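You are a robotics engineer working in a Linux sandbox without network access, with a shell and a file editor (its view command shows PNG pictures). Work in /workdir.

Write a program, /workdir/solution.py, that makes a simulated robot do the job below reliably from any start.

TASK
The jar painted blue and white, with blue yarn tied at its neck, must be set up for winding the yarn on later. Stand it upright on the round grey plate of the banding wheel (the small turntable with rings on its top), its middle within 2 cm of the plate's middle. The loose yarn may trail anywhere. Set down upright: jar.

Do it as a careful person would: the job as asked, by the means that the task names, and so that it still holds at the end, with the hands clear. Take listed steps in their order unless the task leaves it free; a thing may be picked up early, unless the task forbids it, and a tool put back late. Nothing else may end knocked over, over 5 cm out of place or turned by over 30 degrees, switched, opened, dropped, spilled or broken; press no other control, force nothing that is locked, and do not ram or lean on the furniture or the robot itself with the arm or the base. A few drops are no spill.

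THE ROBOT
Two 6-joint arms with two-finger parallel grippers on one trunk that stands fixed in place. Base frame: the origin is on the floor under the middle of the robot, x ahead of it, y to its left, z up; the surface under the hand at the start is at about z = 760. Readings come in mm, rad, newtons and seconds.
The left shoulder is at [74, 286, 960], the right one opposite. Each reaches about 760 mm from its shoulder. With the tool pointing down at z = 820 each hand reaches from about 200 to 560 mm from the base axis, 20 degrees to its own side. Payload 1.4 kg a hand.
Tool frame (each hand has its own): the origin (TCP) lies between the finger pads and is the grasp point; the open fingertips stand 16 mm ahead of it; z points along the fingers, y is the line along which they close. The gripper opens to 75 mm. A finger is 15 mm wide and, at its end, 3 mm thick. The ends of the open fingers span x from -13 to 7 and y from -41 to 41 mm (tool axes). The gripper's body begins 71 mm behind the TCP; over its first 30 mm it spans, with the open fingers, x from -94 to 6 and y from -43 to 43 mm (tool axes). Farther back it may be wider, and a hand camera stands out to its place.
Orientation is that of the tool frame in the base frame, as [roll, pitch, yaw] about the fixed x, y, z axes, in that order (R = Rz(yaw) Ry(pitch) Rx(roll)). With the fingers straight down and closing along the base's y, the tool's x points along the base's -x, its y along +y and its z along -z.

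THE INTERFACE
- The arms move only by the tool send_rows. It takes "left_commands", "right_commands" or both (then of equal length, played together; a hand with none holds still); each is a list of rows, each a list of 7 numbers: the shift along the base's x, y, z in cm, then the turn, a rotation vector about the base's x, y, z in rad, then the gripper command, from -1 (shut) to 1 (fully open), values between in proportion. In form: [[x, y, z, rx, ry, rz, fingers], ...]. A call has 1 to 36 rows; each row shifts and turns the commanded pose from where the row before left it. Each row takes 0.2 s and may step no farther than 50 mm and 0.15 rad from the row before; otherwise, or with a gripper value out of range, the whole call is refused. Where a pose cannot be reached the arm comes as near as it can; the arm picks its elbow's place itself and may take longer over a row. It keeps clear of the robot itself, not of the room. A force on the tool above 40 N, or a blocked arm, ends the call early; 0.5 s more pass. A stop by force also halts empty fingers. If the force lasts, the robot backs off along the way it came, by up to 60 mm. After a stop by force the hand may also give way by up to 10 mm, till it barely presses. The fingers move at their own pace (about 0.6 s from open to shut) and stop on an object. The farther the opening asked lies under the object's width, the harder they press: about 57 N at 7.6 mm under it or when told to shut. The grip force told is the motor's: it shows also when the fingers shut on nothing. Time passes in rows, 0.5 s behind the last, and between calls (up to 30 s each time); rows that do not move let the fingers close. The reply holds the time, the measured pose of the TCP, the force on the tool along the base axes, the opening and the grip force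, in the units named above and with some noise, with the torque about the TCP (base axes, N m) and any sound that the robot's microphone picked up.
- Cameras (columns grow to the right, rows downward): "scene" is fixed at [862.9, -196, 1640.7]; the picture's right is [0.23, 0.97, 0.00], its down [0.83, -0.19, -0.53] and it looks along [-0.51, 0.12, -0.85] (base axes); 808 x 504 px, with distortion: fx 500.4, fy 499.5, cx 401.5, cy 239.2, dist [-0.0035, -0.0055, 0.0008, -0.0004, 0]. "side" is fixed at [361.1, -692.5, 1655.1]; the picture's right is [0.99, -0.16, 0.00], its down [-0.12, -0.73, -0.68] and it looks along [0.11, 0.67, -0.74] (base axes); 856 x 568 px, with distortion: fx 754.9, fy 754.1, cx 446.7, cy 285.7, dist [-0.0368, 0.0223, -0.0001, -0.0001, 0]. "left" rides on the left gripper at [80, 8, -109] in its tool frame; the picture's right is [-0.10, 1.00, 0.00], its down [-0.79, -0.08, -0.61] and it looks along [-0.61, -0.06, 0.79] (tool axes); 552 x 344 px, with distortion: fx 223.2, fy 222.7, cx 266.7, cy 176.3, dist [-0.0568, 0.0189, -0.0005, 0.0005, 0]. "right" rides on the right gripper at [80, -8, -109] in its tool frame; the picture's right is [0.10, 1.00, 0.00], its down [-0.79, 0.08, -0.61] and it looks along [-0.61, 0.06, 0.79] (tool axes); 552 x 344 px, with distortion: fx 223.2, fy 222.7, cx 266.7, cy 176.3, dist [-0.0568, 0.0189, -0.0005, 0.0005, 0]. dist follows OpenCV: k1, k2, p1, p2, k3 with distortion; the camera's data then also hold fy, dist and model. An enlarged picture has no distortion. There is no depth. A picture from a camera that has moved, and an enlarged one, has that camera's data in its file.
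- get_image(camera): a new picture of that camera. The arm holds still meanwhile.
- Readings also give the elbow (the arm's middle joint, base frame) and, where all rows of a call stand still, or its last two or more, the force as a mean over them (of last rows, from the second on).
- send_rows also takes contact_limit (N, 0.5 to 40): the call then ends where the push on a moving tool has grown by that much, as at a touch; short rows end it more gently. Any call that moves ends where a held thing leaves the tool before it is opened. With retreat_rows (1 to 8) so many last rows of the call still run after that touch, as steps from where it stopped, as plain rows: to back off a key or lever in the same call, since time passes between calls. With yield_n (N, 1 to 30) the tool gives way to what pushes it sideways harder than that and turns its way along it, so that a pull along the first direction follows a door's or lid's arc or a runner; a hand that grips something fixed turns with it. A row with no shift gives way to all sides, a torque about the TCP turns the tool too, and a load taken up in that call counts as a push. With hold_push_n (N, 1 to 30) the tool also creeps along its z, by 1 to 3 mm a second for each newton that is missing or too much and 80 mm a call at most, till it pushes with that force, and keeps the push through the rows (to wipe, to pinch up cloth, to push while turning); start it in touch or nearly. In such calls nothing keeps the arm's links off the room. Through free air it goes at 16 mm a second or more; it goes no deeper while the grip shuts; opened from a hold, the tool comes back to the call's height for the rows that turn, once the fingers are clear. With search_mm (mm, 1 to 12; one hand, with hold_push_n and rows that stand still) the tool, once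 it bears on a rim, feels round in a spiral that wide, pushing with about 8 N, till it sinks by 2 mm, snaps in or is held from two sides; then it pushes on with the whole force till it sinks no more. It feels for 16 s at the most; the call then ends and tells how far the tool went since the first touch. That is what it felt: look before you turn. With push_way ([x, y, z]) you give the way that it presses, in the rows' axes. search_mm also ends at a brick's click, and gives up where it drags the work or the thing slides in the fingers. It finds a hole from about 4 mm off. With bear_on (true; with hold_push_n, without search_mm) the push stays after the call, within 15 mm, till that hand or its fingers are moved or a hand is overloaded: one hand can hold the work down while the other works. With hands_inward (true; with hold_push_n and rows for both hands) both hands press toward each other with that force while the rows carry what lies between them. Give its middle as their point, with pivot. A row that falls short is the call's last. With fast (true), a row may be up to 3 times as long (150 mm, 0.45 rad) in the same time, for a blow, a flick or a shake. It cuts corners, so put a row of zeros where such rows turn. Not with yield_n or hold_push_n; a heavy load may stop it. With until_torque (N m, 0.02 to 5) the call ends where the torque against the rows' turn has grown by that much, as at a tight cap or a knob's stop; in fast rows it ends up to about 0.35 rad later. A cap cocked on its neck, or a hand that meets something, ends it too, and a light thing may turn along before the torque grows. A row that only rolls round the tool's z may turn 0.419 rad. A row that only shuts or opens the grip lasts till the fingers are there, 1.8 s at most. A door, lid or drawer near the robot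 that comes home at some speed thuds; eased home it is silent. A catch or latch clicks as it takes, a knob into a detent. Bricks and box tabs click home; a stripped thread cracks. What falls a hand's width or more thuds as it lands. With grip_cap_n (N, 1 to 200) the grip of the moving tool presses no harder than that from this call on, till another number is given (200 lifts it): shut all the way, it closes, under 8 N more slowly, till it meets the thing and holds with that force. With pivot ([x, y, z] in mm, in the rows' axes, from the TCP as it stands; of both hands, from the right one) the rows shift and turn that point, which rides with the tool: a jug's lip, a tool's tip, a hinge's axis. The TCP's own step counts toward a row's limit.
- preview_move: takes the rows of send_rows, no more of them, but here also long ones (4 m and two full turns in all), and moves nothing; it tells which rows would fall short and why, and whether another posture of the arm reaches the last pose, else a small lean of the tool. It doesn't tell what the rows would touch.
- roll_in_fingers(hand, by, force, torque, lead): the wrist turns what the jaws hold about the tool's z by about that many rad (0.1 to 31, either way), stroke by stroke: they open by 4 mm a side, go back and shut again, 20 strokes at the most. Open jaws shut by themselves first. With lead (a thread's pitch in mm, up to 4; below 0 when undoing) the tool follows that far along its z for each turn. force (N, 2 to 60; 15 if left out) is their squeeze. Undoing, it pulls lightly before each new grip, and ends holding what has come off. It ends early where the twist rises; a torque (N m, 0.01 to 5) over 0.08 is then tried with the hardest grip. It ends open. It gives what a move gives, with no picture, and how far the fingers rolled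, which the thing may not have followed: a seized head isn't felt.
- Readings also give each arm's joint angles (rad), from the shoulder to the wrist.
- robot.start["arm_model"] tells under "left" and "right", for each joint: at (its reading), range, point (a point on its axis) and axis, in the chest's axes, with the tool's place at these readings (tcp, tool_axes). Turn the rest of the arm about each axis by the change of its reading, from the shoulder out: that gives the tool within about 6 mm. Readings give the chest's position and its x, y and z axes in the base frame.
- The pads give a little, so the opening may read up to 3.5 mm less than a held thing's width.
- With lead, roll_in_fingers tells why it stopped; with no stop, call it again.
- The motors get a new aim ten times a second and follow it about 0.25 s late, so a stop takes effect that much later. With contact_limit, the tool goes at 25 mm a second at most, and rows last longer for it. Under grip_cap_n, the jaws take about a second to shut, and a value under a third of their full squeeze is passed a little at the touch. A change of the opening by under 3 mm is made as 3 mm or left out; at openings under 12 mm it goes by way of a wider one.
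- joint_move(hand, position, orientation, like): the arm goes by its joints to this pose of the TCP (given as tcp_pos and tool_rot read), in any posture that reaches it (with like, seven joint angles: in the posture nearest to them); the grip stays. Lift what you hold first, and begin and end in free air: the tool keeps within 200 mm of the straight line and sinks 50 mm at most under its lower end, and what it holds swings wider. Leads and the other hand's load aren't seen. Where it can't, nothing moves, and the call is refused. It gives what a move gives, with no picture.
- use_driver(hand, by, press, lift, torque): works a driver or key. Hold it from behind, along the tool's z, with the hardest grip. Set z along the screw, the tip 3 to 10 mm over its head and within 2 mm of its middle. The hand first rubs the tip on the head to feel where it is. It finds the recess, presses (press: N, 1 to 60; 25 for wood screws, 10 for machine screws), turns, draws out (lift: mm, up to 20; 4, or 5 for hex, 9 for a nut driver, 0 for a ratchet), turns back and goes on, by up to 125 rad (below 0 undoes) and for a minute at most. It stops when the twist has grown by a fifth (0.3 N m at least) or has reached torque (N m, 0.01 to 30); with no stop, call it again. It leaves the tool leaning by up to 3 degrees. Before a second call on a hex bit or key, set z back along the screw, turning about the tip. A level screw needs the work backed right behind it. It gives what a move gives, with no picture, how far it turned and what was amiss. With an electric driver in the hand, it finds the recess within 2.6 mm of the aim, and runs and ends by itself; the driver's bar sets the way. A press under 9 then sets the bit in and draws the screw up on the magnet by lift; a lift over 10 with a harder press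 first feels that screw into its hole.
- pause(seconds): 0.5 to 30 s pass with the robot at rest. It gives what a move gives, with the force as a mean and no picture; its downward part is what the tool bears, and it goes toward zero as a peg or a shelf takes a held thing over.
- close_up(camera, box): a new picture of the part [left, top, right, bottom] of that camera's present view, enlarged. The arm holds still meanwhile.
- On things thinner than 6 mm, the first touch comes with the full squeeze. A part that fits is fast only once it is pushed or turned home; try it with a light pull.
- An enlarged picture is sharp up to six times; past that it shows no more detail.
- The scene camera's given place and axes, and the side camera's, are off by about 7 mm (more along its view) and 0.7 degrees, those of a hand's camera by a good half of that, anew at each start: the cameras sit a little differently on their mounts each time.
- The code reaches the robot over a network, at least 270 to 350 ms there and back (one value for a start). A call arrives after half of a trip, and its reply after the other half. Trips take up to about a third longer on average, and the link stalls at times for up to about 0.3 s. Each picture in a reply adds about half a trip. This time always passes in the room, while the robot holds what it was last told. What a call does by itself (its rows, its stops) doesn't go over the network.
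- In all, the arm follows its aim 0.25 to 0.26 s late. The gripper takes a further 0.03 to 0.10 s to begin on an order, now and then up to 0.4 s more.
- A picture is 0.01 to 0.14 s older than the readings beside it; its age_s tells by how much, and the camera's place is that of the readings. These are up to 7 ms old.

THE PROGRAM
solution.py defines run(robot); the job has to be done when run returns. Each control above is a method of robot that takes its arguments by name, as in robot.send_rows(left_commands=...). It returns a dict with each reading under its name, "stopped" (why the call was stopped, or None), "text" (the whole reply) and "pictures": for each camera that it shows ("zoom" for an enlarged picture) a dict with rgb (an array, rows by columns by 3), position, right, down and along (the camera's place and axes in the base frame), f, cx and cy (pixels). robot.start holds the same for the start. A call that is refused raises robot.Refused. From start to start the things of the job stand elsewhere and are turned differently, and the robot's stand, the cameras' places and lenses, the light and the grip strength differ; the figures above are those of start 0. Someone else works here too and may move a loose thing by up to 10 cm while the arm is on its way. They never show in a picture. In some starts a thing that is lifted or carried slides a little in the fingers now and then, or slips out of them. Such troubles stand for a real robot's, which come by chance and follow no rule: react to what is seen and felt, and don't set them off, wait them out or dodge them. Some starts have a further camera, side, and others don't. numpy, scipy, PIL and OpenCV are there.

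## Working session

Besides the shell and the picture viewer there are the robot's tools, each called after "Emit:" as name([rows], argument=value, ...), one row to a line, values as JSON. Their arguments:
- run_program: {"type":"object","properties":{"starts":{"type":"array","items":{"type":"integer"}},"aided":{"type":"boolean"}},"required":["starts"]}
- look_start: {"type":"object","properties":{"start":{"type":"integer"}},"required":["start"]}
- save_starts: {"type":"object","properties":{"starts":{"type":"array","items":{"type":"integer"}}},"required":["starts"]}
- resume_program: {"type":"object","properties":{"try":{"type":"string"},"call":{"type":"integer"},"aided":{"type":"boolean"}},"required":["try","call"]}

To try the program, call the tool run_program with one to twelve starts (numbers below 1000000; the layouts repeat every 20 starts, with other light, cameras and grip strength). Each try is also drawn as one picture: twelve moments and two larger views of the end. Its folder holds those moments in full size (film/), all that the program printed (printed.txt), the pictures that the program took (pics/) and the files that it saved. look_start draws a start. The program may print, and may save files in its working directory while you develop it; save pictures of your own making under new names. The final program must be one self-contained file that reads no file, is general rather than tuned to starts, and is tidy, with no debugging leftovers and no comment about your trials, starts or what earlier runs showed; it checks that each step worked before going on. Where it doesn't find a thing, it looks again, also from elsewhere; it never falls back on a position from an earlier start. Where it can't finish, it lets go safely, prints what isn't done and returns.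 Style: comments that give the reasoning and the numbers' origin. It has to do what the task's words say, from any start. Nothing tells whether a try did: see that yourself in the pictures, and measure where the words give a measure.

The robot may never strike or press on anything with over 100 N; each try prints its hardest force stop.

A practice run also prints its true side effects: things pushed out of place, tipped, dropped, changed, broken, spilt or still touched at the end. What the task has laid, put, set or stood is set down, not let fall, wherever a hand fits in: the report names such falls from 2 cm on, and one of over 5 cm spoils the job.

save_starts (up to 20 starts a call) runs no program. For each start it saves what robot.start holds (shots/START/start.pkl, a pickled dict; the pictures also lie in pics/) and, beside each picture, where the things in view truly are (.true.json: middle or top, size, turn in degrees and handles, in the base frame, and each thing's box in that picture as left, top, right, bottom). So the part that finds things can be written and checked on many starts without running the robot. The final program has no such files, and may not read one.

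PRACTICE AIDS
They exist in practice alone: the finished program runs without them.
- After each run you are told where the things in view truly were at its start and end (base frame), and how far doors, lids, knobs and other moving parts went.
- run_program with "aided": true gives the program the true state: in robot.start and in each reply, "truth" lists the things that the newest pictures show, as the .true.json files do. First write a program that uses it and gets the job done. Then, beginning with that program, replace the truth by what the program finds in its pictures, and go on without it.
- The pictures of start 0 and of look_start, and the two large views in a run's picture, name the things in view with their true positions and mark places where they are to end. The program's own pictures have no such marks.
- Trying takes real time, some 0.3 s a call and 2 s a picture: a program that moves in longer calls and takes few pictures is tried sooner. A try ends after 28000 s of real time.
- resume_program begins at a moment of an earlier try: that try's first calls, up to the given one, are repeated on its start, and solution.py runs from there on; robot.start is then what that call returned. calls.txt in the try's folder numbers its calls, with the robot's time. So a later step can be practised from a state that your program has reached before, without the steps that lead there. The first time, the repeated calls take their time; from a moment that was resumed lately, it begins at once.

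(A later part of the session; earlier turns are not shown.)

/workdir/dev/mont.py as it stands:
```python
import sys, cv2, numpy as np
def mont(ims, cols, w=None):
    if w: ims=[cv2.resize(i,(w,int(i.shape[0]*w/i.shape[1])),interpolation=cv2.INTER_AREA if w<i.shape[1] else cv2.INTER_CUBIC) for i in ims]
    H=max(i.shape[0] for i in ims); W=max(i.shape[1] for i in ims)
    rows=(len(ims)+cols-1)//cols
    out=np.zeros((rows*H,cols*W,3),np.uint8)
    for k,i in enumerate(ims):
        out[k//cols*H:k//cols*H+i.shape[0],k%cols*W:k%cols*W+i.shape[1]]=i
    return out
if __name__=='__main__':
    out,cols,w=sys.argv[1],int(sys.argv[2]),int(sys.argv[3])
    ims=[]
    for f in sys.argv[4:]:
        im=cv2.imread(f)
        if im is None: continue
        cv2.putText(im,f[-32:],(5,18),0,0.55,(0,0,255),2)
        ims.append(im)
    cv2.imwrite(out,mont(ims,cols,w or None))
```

View /workdir/dev/m1.png

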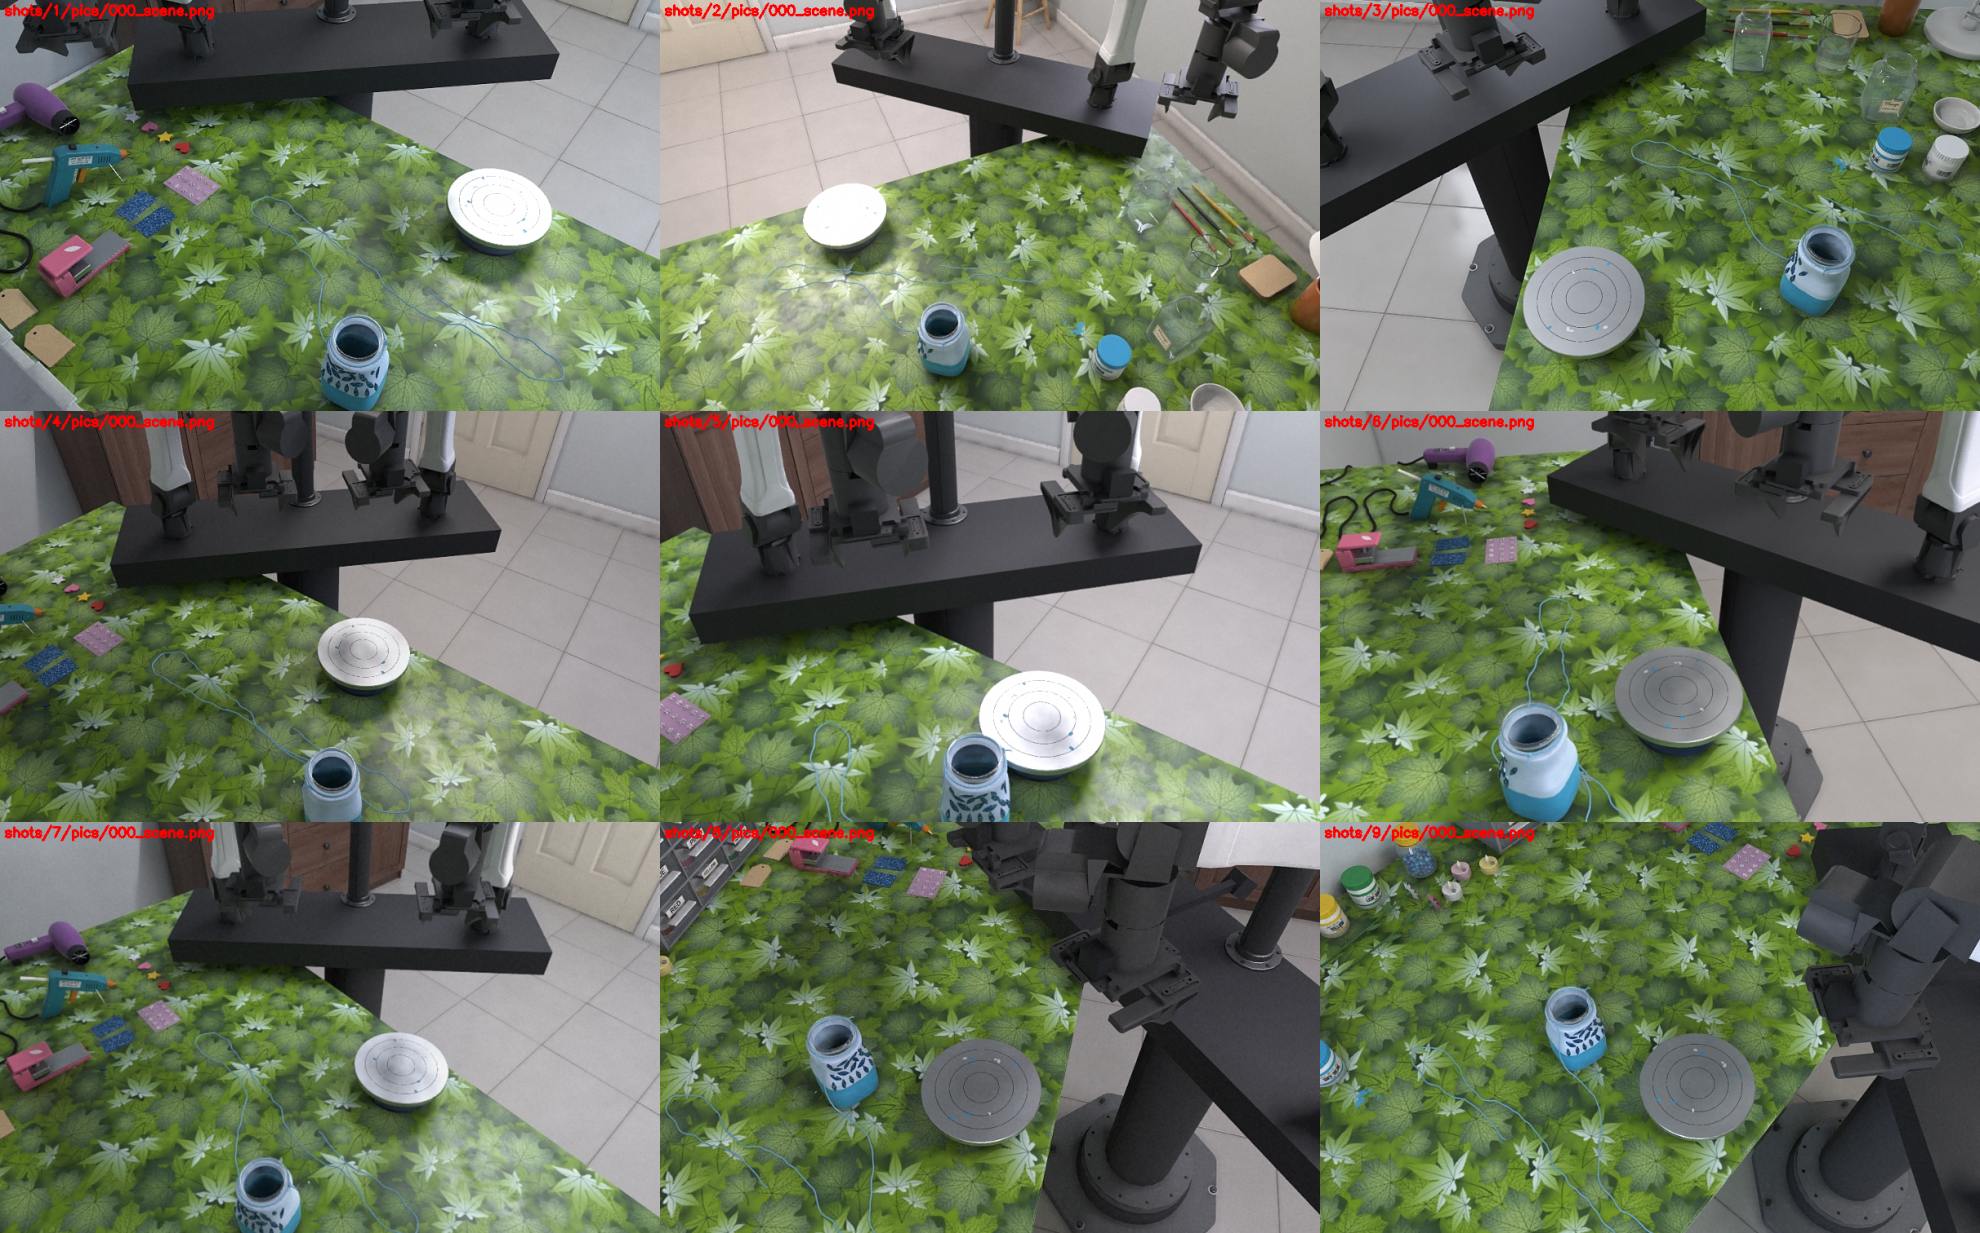

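View /workdir/dev/m2.png

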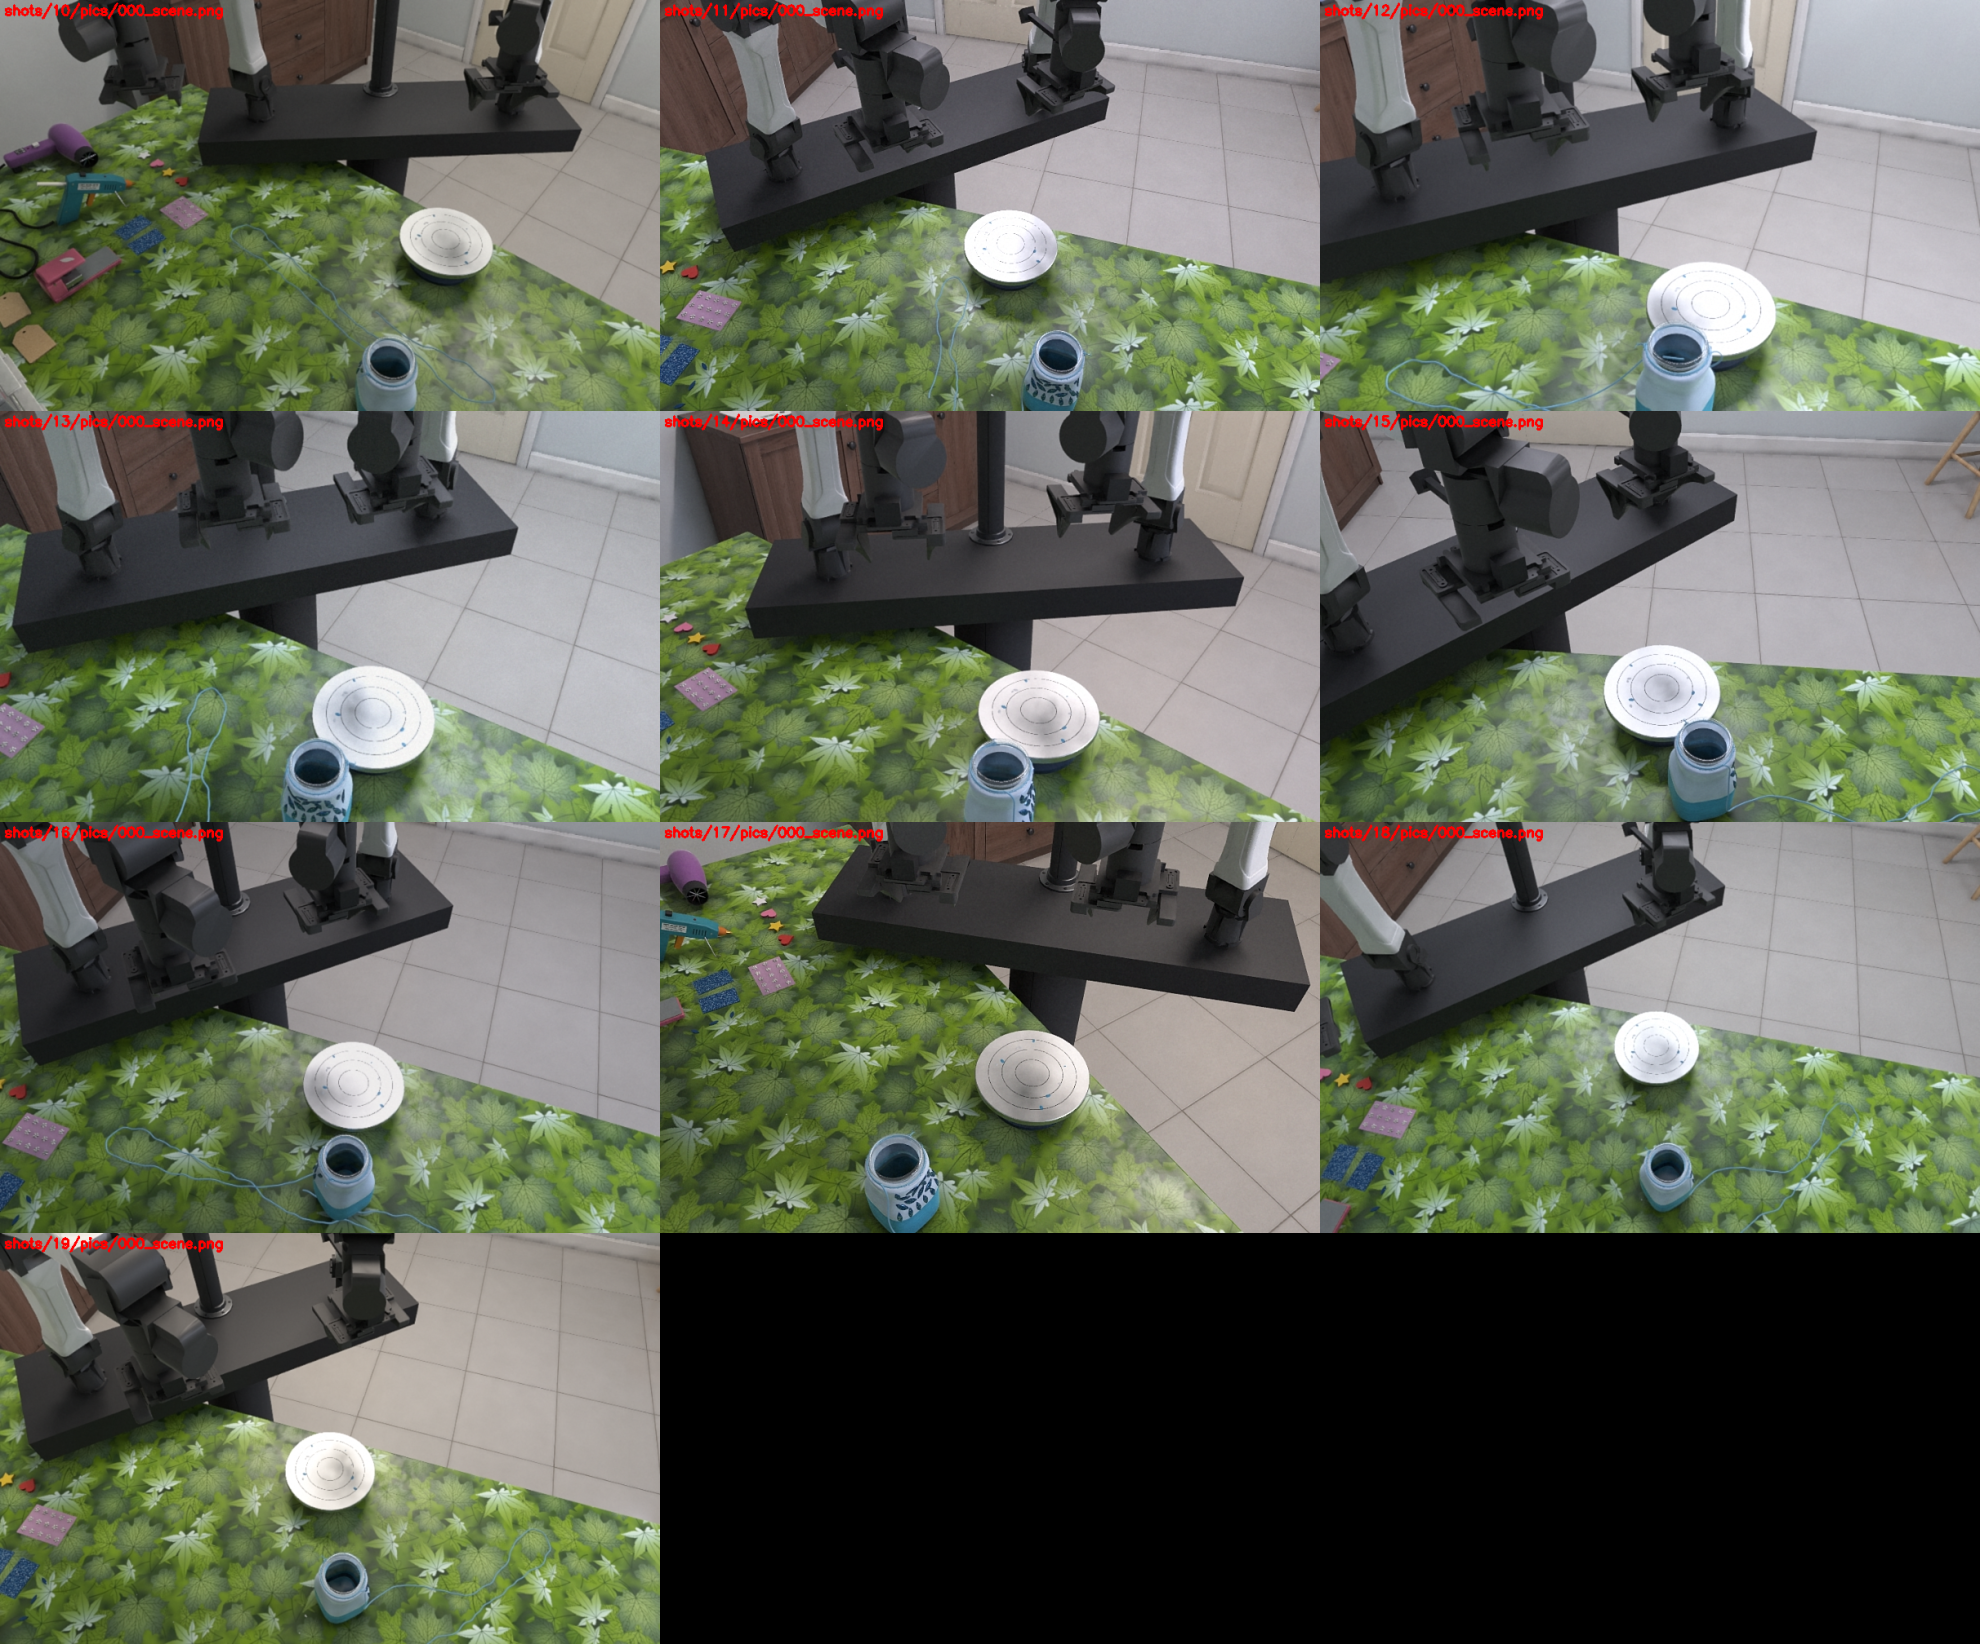

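```bash
cd /workdir; python3 dev/mont.py dev/m1.png 4 490 shots/{0..19}/pics/000_side.png
cat > dev/crops.py <<'E'
import json,cv2,sys,numpy as np
sys.path.insert(0,'dev')
from mont import mont
ims=[]
for i in [0,1,3,6,8,9,12,16]:
  for c in ['scene','side']:
    T=json.load(open(f'shots/{i}/pics/000_{c}.true.json'))['things']
    im=cv2.imread(f'shots/{i}/pics/000_{c}.png')
    for t in T:
        if t['name']=='leaf-patterned jar' and 'box' in t:
            l,u,r,b=t['box']; cx,cy=(l+r)/2,(u+b)/2; h=max(r-l,b-u)*0.65
            M=np.array([[200/h,0,200-cx*200/h],[0,200/h,200-cy*200/h]])
            ims.append(cv2.warpAffine(im,M,(400,400),flags=cv2.INTER_CUBIC))
cv2.imwrite('dev/m2.png',mont(ims,4))
E
python3 dev/crops.py
```

```text
(no output)
```

View /workdir/dev/m1.png

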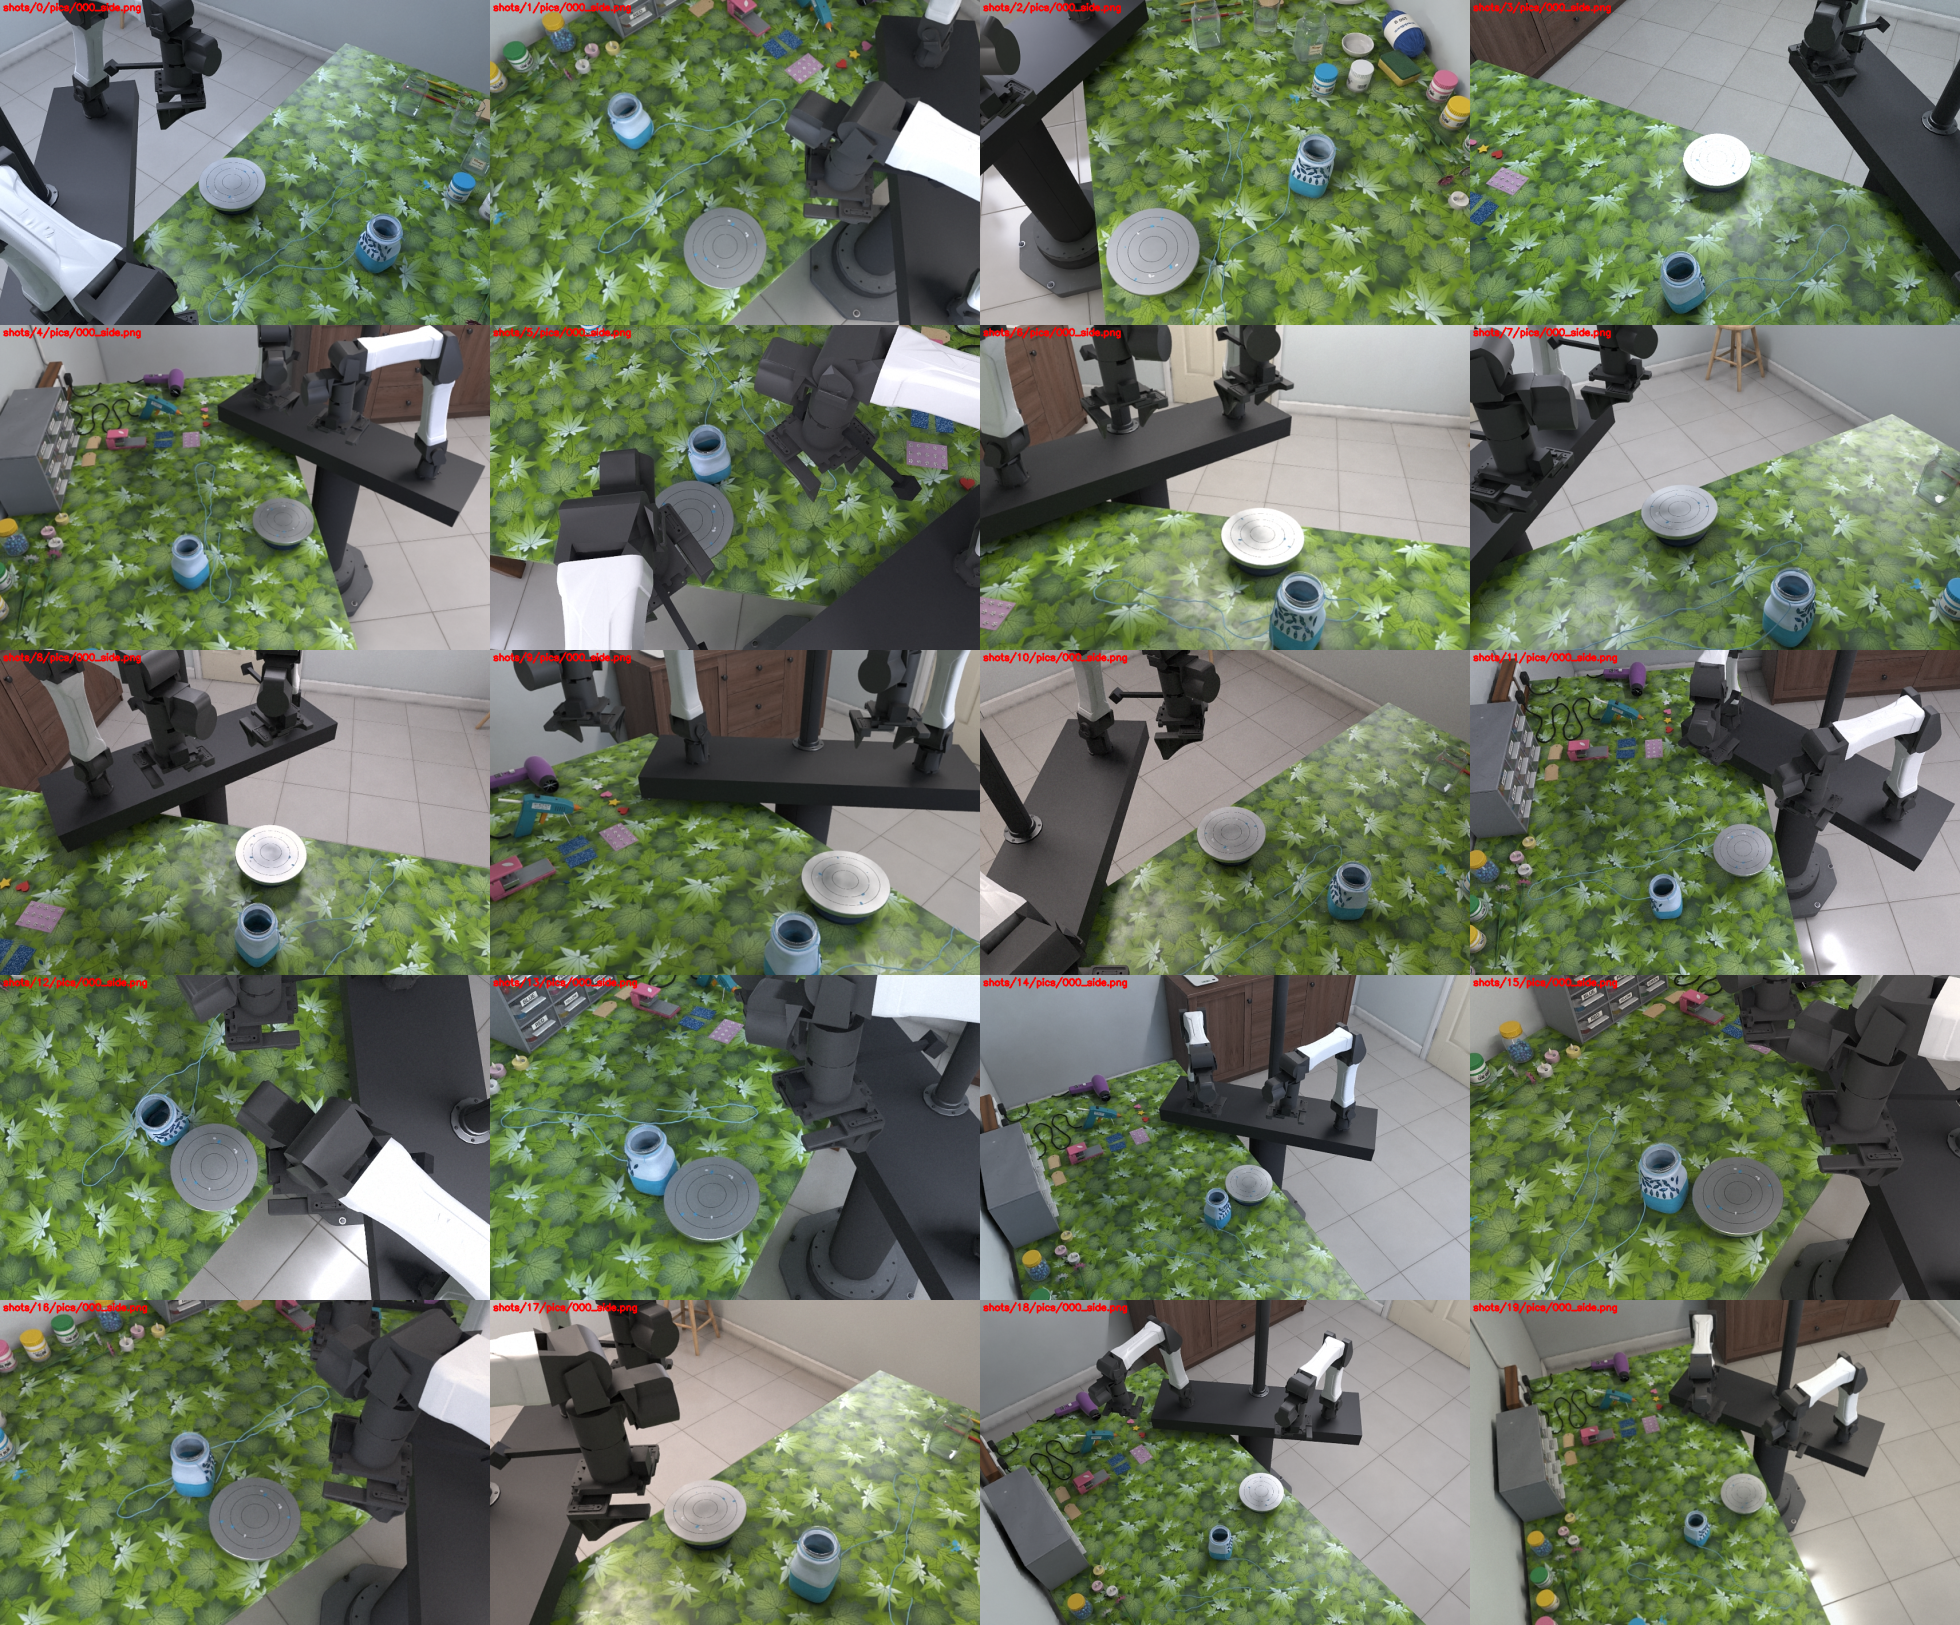

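View /workdir/dev/m2.png

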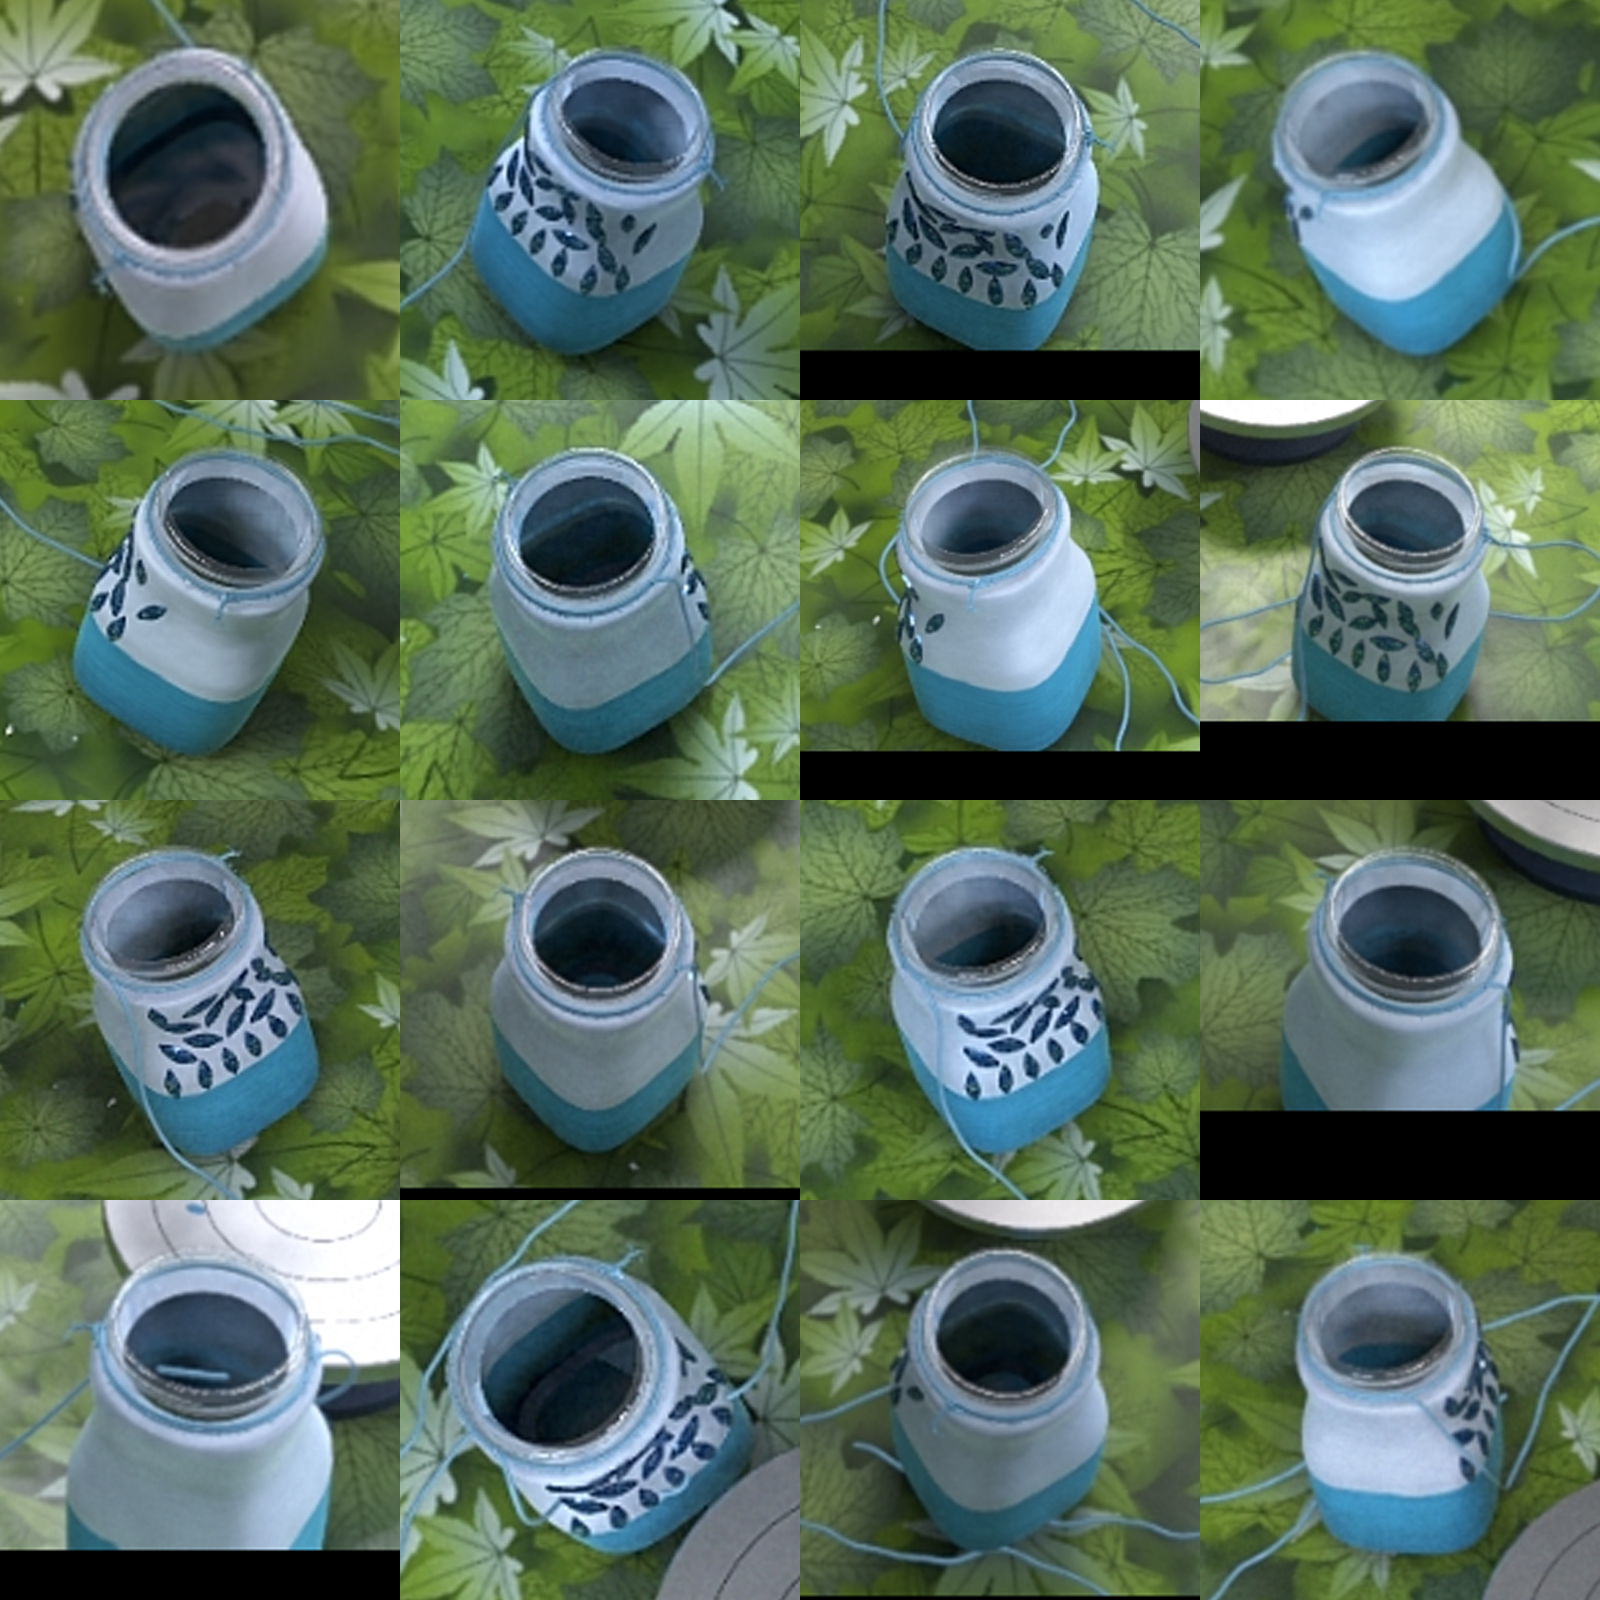

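```bash
cd /workdir; cat > dev/kin.py <<'E'
import numpy as np
from scipy.spatial.transform import Rotation as Rot
from scipy.optimize import least_squares
UP=np.array([0,0,1.])
def tool_frame(heading,lean):
    h=np.array([np.cos(heading),np.sin(heading),0])
    z=np.sin(lean)*h-np.cos(lean)*UP
    y=np.cross(UP,h)
    return np.column_stack([np.cross(y,z),y,z])
class Kin:
    def __init__(s,start,hand):
        m=start['arm_model'][hand]
        s.at=np.array(m['at']); s.rng=np.array(m['range']); 
        A=np.array(start['chest axes']).T; o=np.array(start['chest position'])
        s.pt=np.array(m['point'])@A.T+o; s.ax=np.array(m['axis'])@A.T
        s.tcp=A@np.array(m['tcp'])+o; s.R=A@np.array(m['tool_axes']).T
        s.free=[i for i in range(7) if s.rng[i,1]>s.rng[i,0]]
    def fk(s,q):
        R=np.eye(3); t=np.zeros(3); pts=[]
        for i in s.free:
            pts.append(R@s.pt[i]+t)
            Q=Rot.from_rotvec(s.ax[i]/np.linalg.norm(s.ax[i])*(q[i]-s.at[i])).as_matrix()
            t=t+R@(s.pt[i]-Q@s.pt[i]); R=R@Q
        return R@s.tcp+t,R@s.R,pts
    def ik(s,p,R,q0=None,margin=0.0):
        q=(s.at if q0 is None else q0).copy()
        lo=s.rng[s.free,0]+margin; hi=s.rng[s.free,1]-margin
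        def f(x):
            q[s.free]=x; a,B,_=s.fk(q)
            return np.r_[a-p,200*Rot.from_matrix(B@R.T).as_rotvec()]
        r=least_squares(f,np.clip(q[s.free],lo+1e-3,hi-1e-3),bounds=(lo,hi))
        q[s.free]=r.x
        return q,np.linalg.norm(r.fun)
if __name__=='__main__':
    import pickle,json
    np.set_printoptions(precision=2,suppress=True,linewidth=200)
    for i in range(20):
        s=pickle.load(open(f'shots/{i}/start.pkl','rb'))
        T={x['name']:x for x in json.load(open(f'shots/{i}/pics/000_scene.true.json'))['things']}
        j=np.array(T['leaf-patterned jar']['centre']); j[2]=886; w=np.array(T['banding wheel']['top']); w[2]=946
        for hand in ['left','right']:
            k=Kin(s,hand); b=k.pt[0]
            out=[]
            for p in (j,w):
                hd=np.arctan2(*(p-b)[1::-1])
                ok=[l for l in range(0,100,5) if k.ik(p,tool_frame(hd,np.radians(l)),margin=0.05)[1]<1]
                out.append((round(np.linalg.norm((p-b)[:2])),round(np.degrees(hd)),(min(ok),max(ok)) if ok else None))
            print(i,hand,out,'dist jar-wheel',round(np.linalg.norm((j-w)[:2])))
E
python3 dev/kin.py
cat > solution.py <<'E'
import numpy as np, pickle
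def run(robot):
    T={t['name']:t for t in robot.start['truth']} if isinstance(robot.start['truth'],list) else robot.start['truth']
    print(type(robot.start['truth']), [m for m in dir(robot) if not m.startswith('_')])
    out=[]
    for c in ['scene','side']:
        cam=robot.start['pictures'][c]
        for P,h in ((T['leaf-patterned jar']['centre'],95),(T['banding wheel']['top'],110)):
            d=np.array(P)-cam['position']; z=d@cam['along']
            u=cam['cx']+cam['f']*(d@cam['right'])/z; v=cam['cy']+cam['f']*(d@cam['down'])/z; r=h*cam['f']/z
            box=[int(u-r),int(v-r),int(u+r),int(v+r)]
            try:
                rep=robot.close_up(camera=c,box=box)
            except robot.Refused as e:
                print('refused',box,e); continue
            print(box,rep['text'],{k:(v.shape if k=='rgb' else v) for k,v in rep['pictures']['zoom'].items()}, list(rep))
            out.append((c,box,rep['pictures']['zoom']))
    pickle.dump(out,open('zooms.pkl','wb'))
E
```

```text
0 left [(836, -38, None), (452, -39, (10, 90))] dist jar-wheel 384
0 right [(659, 7, (45, 95)), (470, 42, (10, 95))] dist jar-wheel 384
1 left [(803, -29, None), (469, -13, (10, 95))] dist jar-wheel 373
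1 right [(734, 17, (70, 95)), (670, 47, (55, 95))] dist jar-wheel 373Traceback (most recent call last):
  File "/workdir/dev/kin.py", line 40, in <module>
    j=np.array(T['leaf-patterned jar']['centre']); j[2]=886; w=np.array(T['banding wheel']['top']); w[2]=946
                                                                        ~~~~~~~~~~~~~~~~~~^^^^^^^
KeyError: 'top'
```

Emit:
run_program(starts=[3], aided=true)

```text
start 3: the program crashed; ended at 0 s after 0 calls; force stops 0; side effects: none; picture: runs/002_start3/film.png
truly, at the start (base frame, mm): leaf-patterned jar middle [692.0, 161.0, 827.0], turned -78.0 degrees; banding wheel top [516.0, -120.0, 820.0], turned -45.0 degrees; square glass jar middle [261.0, 467.0, 822.0], turned -45.0 degrees; rinsing glass middle [378.0, 584.0, 815.0], turned -45.0 degrees; paint brush middle [216.0, 564.0, 765.0], turned 43.0 degrees; paint brush middle [192.0, 597.0, 765.0], turned 45.0 degrees; paint brush middle [166.0, 631.0, 765.0], turned 47.0 degrees; banding wheel head middle [516.0, -120.0, 814.0], turned to -0.0 degrees (shut 0.0, open 360.0); square glass jar middle [523.0, 559.0, 822.0], turned -45.0 degrees; banding wheel middle [516.0, -120.0, 781.0], turned -45.0 degrees; old label middle [549.0, 533.0, 809.0], turned 45.0 degrees; wooden plaque middle [314.0, 725.0, 766.0], turned -41.0 degrees; blue paint pot lid middle [608.0, 460.0, 818.0], turned -35.0 degrees; brush pot middle [376.0, 801.0, 807.0], turned -45.0 degrees; blue paint pot middle [608.0, 460.0, 790.0], turned -35.0 degrees; length of yarn middle [560.0, 253.0, 767.0]
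truly, at the end (base frame, mm): leaf-patterned jar middle [692.0, 161.0, 827.0], turned -78.0 degrees; banding wheel top [516.0, -120.0, 820.0], turned -45.0 degrees; square glass jar middle [261.0, 467.0, 822.0], turned -45.0 degrees; rinsing glass middle [378.0, 584.0, 815.0], turned -45.0 degrees; paint brush middle [216.0, 564.0, 765.0], turned 43.0 degrees; paint brush middle [192.0, 597.0, 765.0], turned 45.0 degrees; paint brush middle [166.0, 631.0, 765.0], turned 47.0 degrees; banding wheel head middle [516.0, -120.0, 814.0], turned to -0.0 degrees (shut 0.0, open 360.0); square glass jar middle [523.0, 559.0, 822.0], turned -45.0 degrees; banding wheel middle [516.0, -120.0, 781.0], turned -45.0 degrees; old label middle [549.0, 533.0, 809.0], turned 45.0 degrees; wooden plaque middle [314.0, 725.0, 766.0], turned -41.0 degrees; blue paint pot lid middle [608.0, 460.0, 818.0], turned -35.0 degrees; brush pot middle [376.0, 801.0, 807.0], turned -45.0 degrees; blue paint pot middle [608.0, 460.0, 790.0], turned -35.0 degrees; length of yarn middle [560.0, 253.0, 767.0]
truly, parts that move: banding wheel head turns from 0 (shut) to 360 (open) degrees: -0 at the start, -0 to -0 on the way, -0 at the end
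<class 'list'> ['Refused', 'start']
Traceback (most recent call last):
  File "solution.py", line 8, in run
    for P,h in ((T['leaf-patterned jar']['centre'],95),(T['banding wheel']['top'],110)):
                                                        ~~~~~~~~~~~~~~~~~~^^^^^^^
KeyError: 'top'
```

```bash
cd /workdir; sed -i "s/T={x\['name'\]:x for x in json.load(open(f'shots\/{i}\/pics\/000_scene.true.json'))\['things'\]}/T={x['name']:x for x in json.load(open(f'shots\/{i}\/pics\/000_scene.true.json'))['things'] if x['name']!='banding wheel' or 'top' in x}/" dev/kin.py; python3 dev/kin.py | paste - - | cut -c1-170
sed -i "s/T={t\['name'\]:t for t in robot.start\['truth'\]}.*/T={t['name']:t for t in robot.start['truth'] if t['name']!='banding wheel' or 'top' in t}/" solution.py
```

```text
0 left [(836, -38, None), (452, -39, (10, 90))] dist jar-wheel 384	0 right [(659, 7, (45, 95)), (470, 42, (10, 95))] dist jar-wheel 384
1 left [(803, -29, None), (469, -13, (10, 95))] dist jar-wheel 373	1 right [(734, 17, (70, 95)), (670, 47, (55, 95))] dist jar-wheel 373
2 left [(713, -9, (60, 95)), (674, -39, (55, 95))] dist jar-wheel 356	2 right [(857, 35, None), (557, 19, (30, 95))] dist jar-wheel 356
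3 left [(647, -12, (45, 95)), (620, -43, (45, 95))] dist jar-wheel 332	3 right [(782, 36, None), (490, 22, (15, 95))] dist jar-wheel 332
4 left [(739, -29, (70, 95)), (459, -33, (10, 90))] dist jar-wheel 284	4 right [(694, 21, (55, 95)), (520, 42, (20, 95))] dist jar-wheel 284
5 left [(599, -37, (35, 95)), (459, -33, (10, 90))] dist jar-wheel 144	5 right [(536, 27, (20, 90)), (520, 42, (20, 95))] dist jar-wheel 144
6 left [(676, -25, (50, 95)), (473, -27, (10, 95))] dist jar-wheel 204	6 right [(688, 27, (55, 95)), (571, 42, (30, 95))] dist jar-wheel 204
7 left [(809, -31, None), (473, -27, (10, 95))] dist jar-wheel 339	7 right [(716, 15, (60, 95)), (570, 42, (30, 95))] dist jar-wheel 339
8 left [(708, -40, (60, 95)), (501, -40, (15, 95))] dist jar-wheel 207	8 right [(557, 15, (25, 95)), (475, 36, (10, 95))] dist jar-wheel 207
9 left [(665, -32, (50, 95)), (460, -33, (10, 90))] dist jar-wheel 206	9 right [(613, 23, (35, 95)), (520, 42, (20, 95))] dist jar-wheel 206
10 left [(770, -32, (85, 95)), (460, -33, (10, 90))] dist jar-wheel 310	10 right [(682, 17, (55, 95)), (520, 42, (20, 95))] dist jar-wheel 310
11 left [(695, -31, (55, 95)), (452, -39, (10, 90))] dist jar-wheel 256	11 right [(643, 22, (45, 95)), (470, 42, (10, 95))] dist jar-wheel 256
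12 left [(594, -36, (30, 95)), (459, -33, (10, 90))] dist jar-wheel 138	12 right [(543, 28, (20, 90)), (520, 42, (20, 95))] dist jar-wheel 138
13 left [(595, -37, (30, 95)), (459, -33, (10, 90))] dist jar-wheel 140	13 right [(536, 27, (20, 90)), (520, 42, (20, 95))] dist jar-wheel 140
14 left [(608, -36, (35, 95)), (452, -39, (10, 90))] dist jar-wheel 159	14 right [(548, 26, (20, 90)), (470, 42, (10, 95))] dist jar-wheel 159
15 left [(588, -35, (30, 95)), (452, -39, (10, 90))] dist jar-wheel 142	15 right [(552, 29, (25, 90)), (470, 42, (10, 95))] dist jar-wheel 142
16 left [(623, -33, (40, 95)), (459, -33, (10, 90))] dist jar-wheel 164	16 right [(585, 27, (30, 95)), (520, 42, (20, 95))] dist jar-wheel 164
17 left [(701, -37, (60, 95)), (452, -39, (10, 90))] dist jar-wheel 250	17 right [(590, 18, (30, 95)), (470, 42, (10, 95))] dist jar-wheel 250
18 left [(718, -31, (65, 95)), (460, -33, (10, 90))] dist jar-wheel 259	18 right [(652, 20, (45, 95)), (520, 42, (20, 95))] dist jar-wheel 259
19 left [(678, -30, (50, 95)), (459, -33, (10, 90))] dist jar-wheel 221	19 right [(646, 24, (45, 95)), (520, 42, (20, 95))] dist jar-wheel 221
```

Emit:
run_program(starts=[8], aided=true)

```text
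start 8: the program ran to its end; ended at 2 s after 4 calls; force stops 0; side effects: none; picture: runs/003_start8/film.png
truly, at the start (base frame, mm): leaf-patterned jar middle [599.0, -159.0, 827.0], turned -170.0 degrees; banding wheel top [445.0, -21.0, 820.0], turned -135.0 degrees; banding wheel head middle [445.0, -21.0, 814.0], turned to -0.0 degrees (shut 0.0, open 360.0); banding wheel middle [445.0, -21.0, 781.0], turned -135.0 degrees; pearl flower middle [291.0, -494.0, 762.0], turned -135.0 degrees; pearl flower middle [278.0, -507.0, 762.0], turned -118.0 degrees; pearl flower middle [305.0, -508.0, 762.0], turned -50.0 degrees; pearl flower middle [265.0, -520.0, 762.0], turned -101.0 degrees; pearl flower middle [292.0, -521.0, 762.0], turned -33.0 degrees; pearl flower middle [319.0, -522.0, 762.0], turned 35.0 degrees; pearl flower middle [253.0, -532.0, 762.0], turned -84.0 degrees; pearl flower middle [279.0, -534.0, 762.0], turned -16.0 degrees; backing card middle [279.0, -534.0, 760.0], turned -135.0 degrees; pearl flower middle [306.0, -535.0, 762.0], turned 52.0 degrees
truly, at the end (base frame, mm): leaf-patterned jar middle [599.0, -159.0, 827.0], turned -170.0 degrees; banding wheel top [445.0, -21.0, 820.0], turned -135.0 degrees; banding wheel head middle [445.0, -21.0, 814.0], turned to -0.0 degrees (shut 0.0, open 360.0); banding wheel middle [445.0, -21.0, 781.0], turned -135.0 degrees; pearl flower middle [291.0, -494.0, 762.0], turned -135.0 degrees; pearl flower middle [278.0, -507.0, 762.0], turned -118.0 degrees; pearl flower middle [305.0, -508.0, 762.0], turned -50.0 degrees; pearl flower middle [265.0, -520.0, 762.0], turned -101.0 degrees; pearl flower middle [292.0, -521.0, 762.0], turned -33.0 degrees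; pearl flower middle [319.0, -522.0, 762.0], turned 35.0 degrees; pearl flower middle [253.0, -532.0, 762.0], turned -84.0 degrees; pearl flower middle [279.0, -534.0, 762.0], turned -16.0 degrees; backing card middle [279.0, -534.0, 760.0], turned -135.0 degrees; pearl flower middle [306.0, -535.0, 762.0], turned 52.0 degrees
truly, parts that move: banding wheel head turns from 0 (shut) to 360 (open) degrees: -0 at the start, -0 to -0 on the way, -0 at the end
<class 'list'> ['Refused', 'start']
[135, 221, 298, 384] 3.10 times; it has an f, cx and cy of its own {'position': array([ 641.8,  336.4, 1508.6]), 'right': array([-0.8613,  0.5081,  0.    ]), 'down': array([ 0.3974,  0.6737, -0.623 ]), 'along': array([-0.3165, -0.5366, -0.7822]), 'f': 2163.7, 'cx': 977.6, 'cy': 56.7, 'age_s': 0.065, 'rgb': (507, 808, 3)} ['stopped', 'text', '3.10 times; it has an f, cx and cy of its own', 'truth', 'pictures']
[294, 239, 487, 432] 2.62 times; it has an f, cx and cy of its own {'position': array([ 641.8,  336.4, 1508.6]), 'right': array([-0.8613,  0.5081,  0.    ]), 'down': array([ 0.3974,  0.6737, -0.623 ]), 'along': array([-0.3165, -0.5366, -0.7822]), 'f': 1827.6, 'cx': 432.6, 'cy': 0.5, 'age_s': 0.1, 'rgb': (507, 808, 3)} ['stopped', 'text', '2.62 times; it has an f, cx and cy of its own', 'truth', 'pictures']
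refused [369, 410, 538, 579] 579 is not a number from 0 to 568
[395, 269, 558, 432] 3.48 times; it has an f, cx and cy of its own {'position': array([ 844.1, -325.9, 1509. ]), 'right': array([0.54  , 0.8417, 0.    ]), 'down': array([ 0.6261, -0.4017, -0.6684]), 'along': array([-0.5625,  0.3609, -0.7438]), 'f': 2181.3, 'cx': 323.9, 'cy': 58.0, 'age_s': 0.106, 'rgb': (569, 856, 3)} ['stopped', 'text', '3.48 times; it has an f, cx and cy of its own', 'truth', 'pictures']
```

```bash
cd /workdir; ls -R runs/003_start8 | head -50; cat runs/003_start8/calls.txt; python3 dev/mont.py dev/m1.png 2 0 runs/003_start8/pics/*zoom*.png
```

```text
runs/003_start8:
calls.txt
film
film.png
pics
printed.txt
solution.py
zooms.pkl

runs/003_start8/film:
00_0s.png
01_0s.png
02_0s.png
03_0s.png
04_0s.png
05_0s.png
06_2s.png
07_2s.png
08_2s.png
09_2s.png
10_2s.png
11_2s.png

runs/003_start8/pics:
000_left.json
000_left.png
000_right.json
000_right.png
000_scene.json
000_scene.png
000_side.json
000_side.png
001_zoom.json
001_zoom.png
002_zoom.json
002_zoom.png
003_zoom.json
003_zoom.png
1 0.2 s close_up
2 0.7 s close_up
3 1.6 s close_up
```

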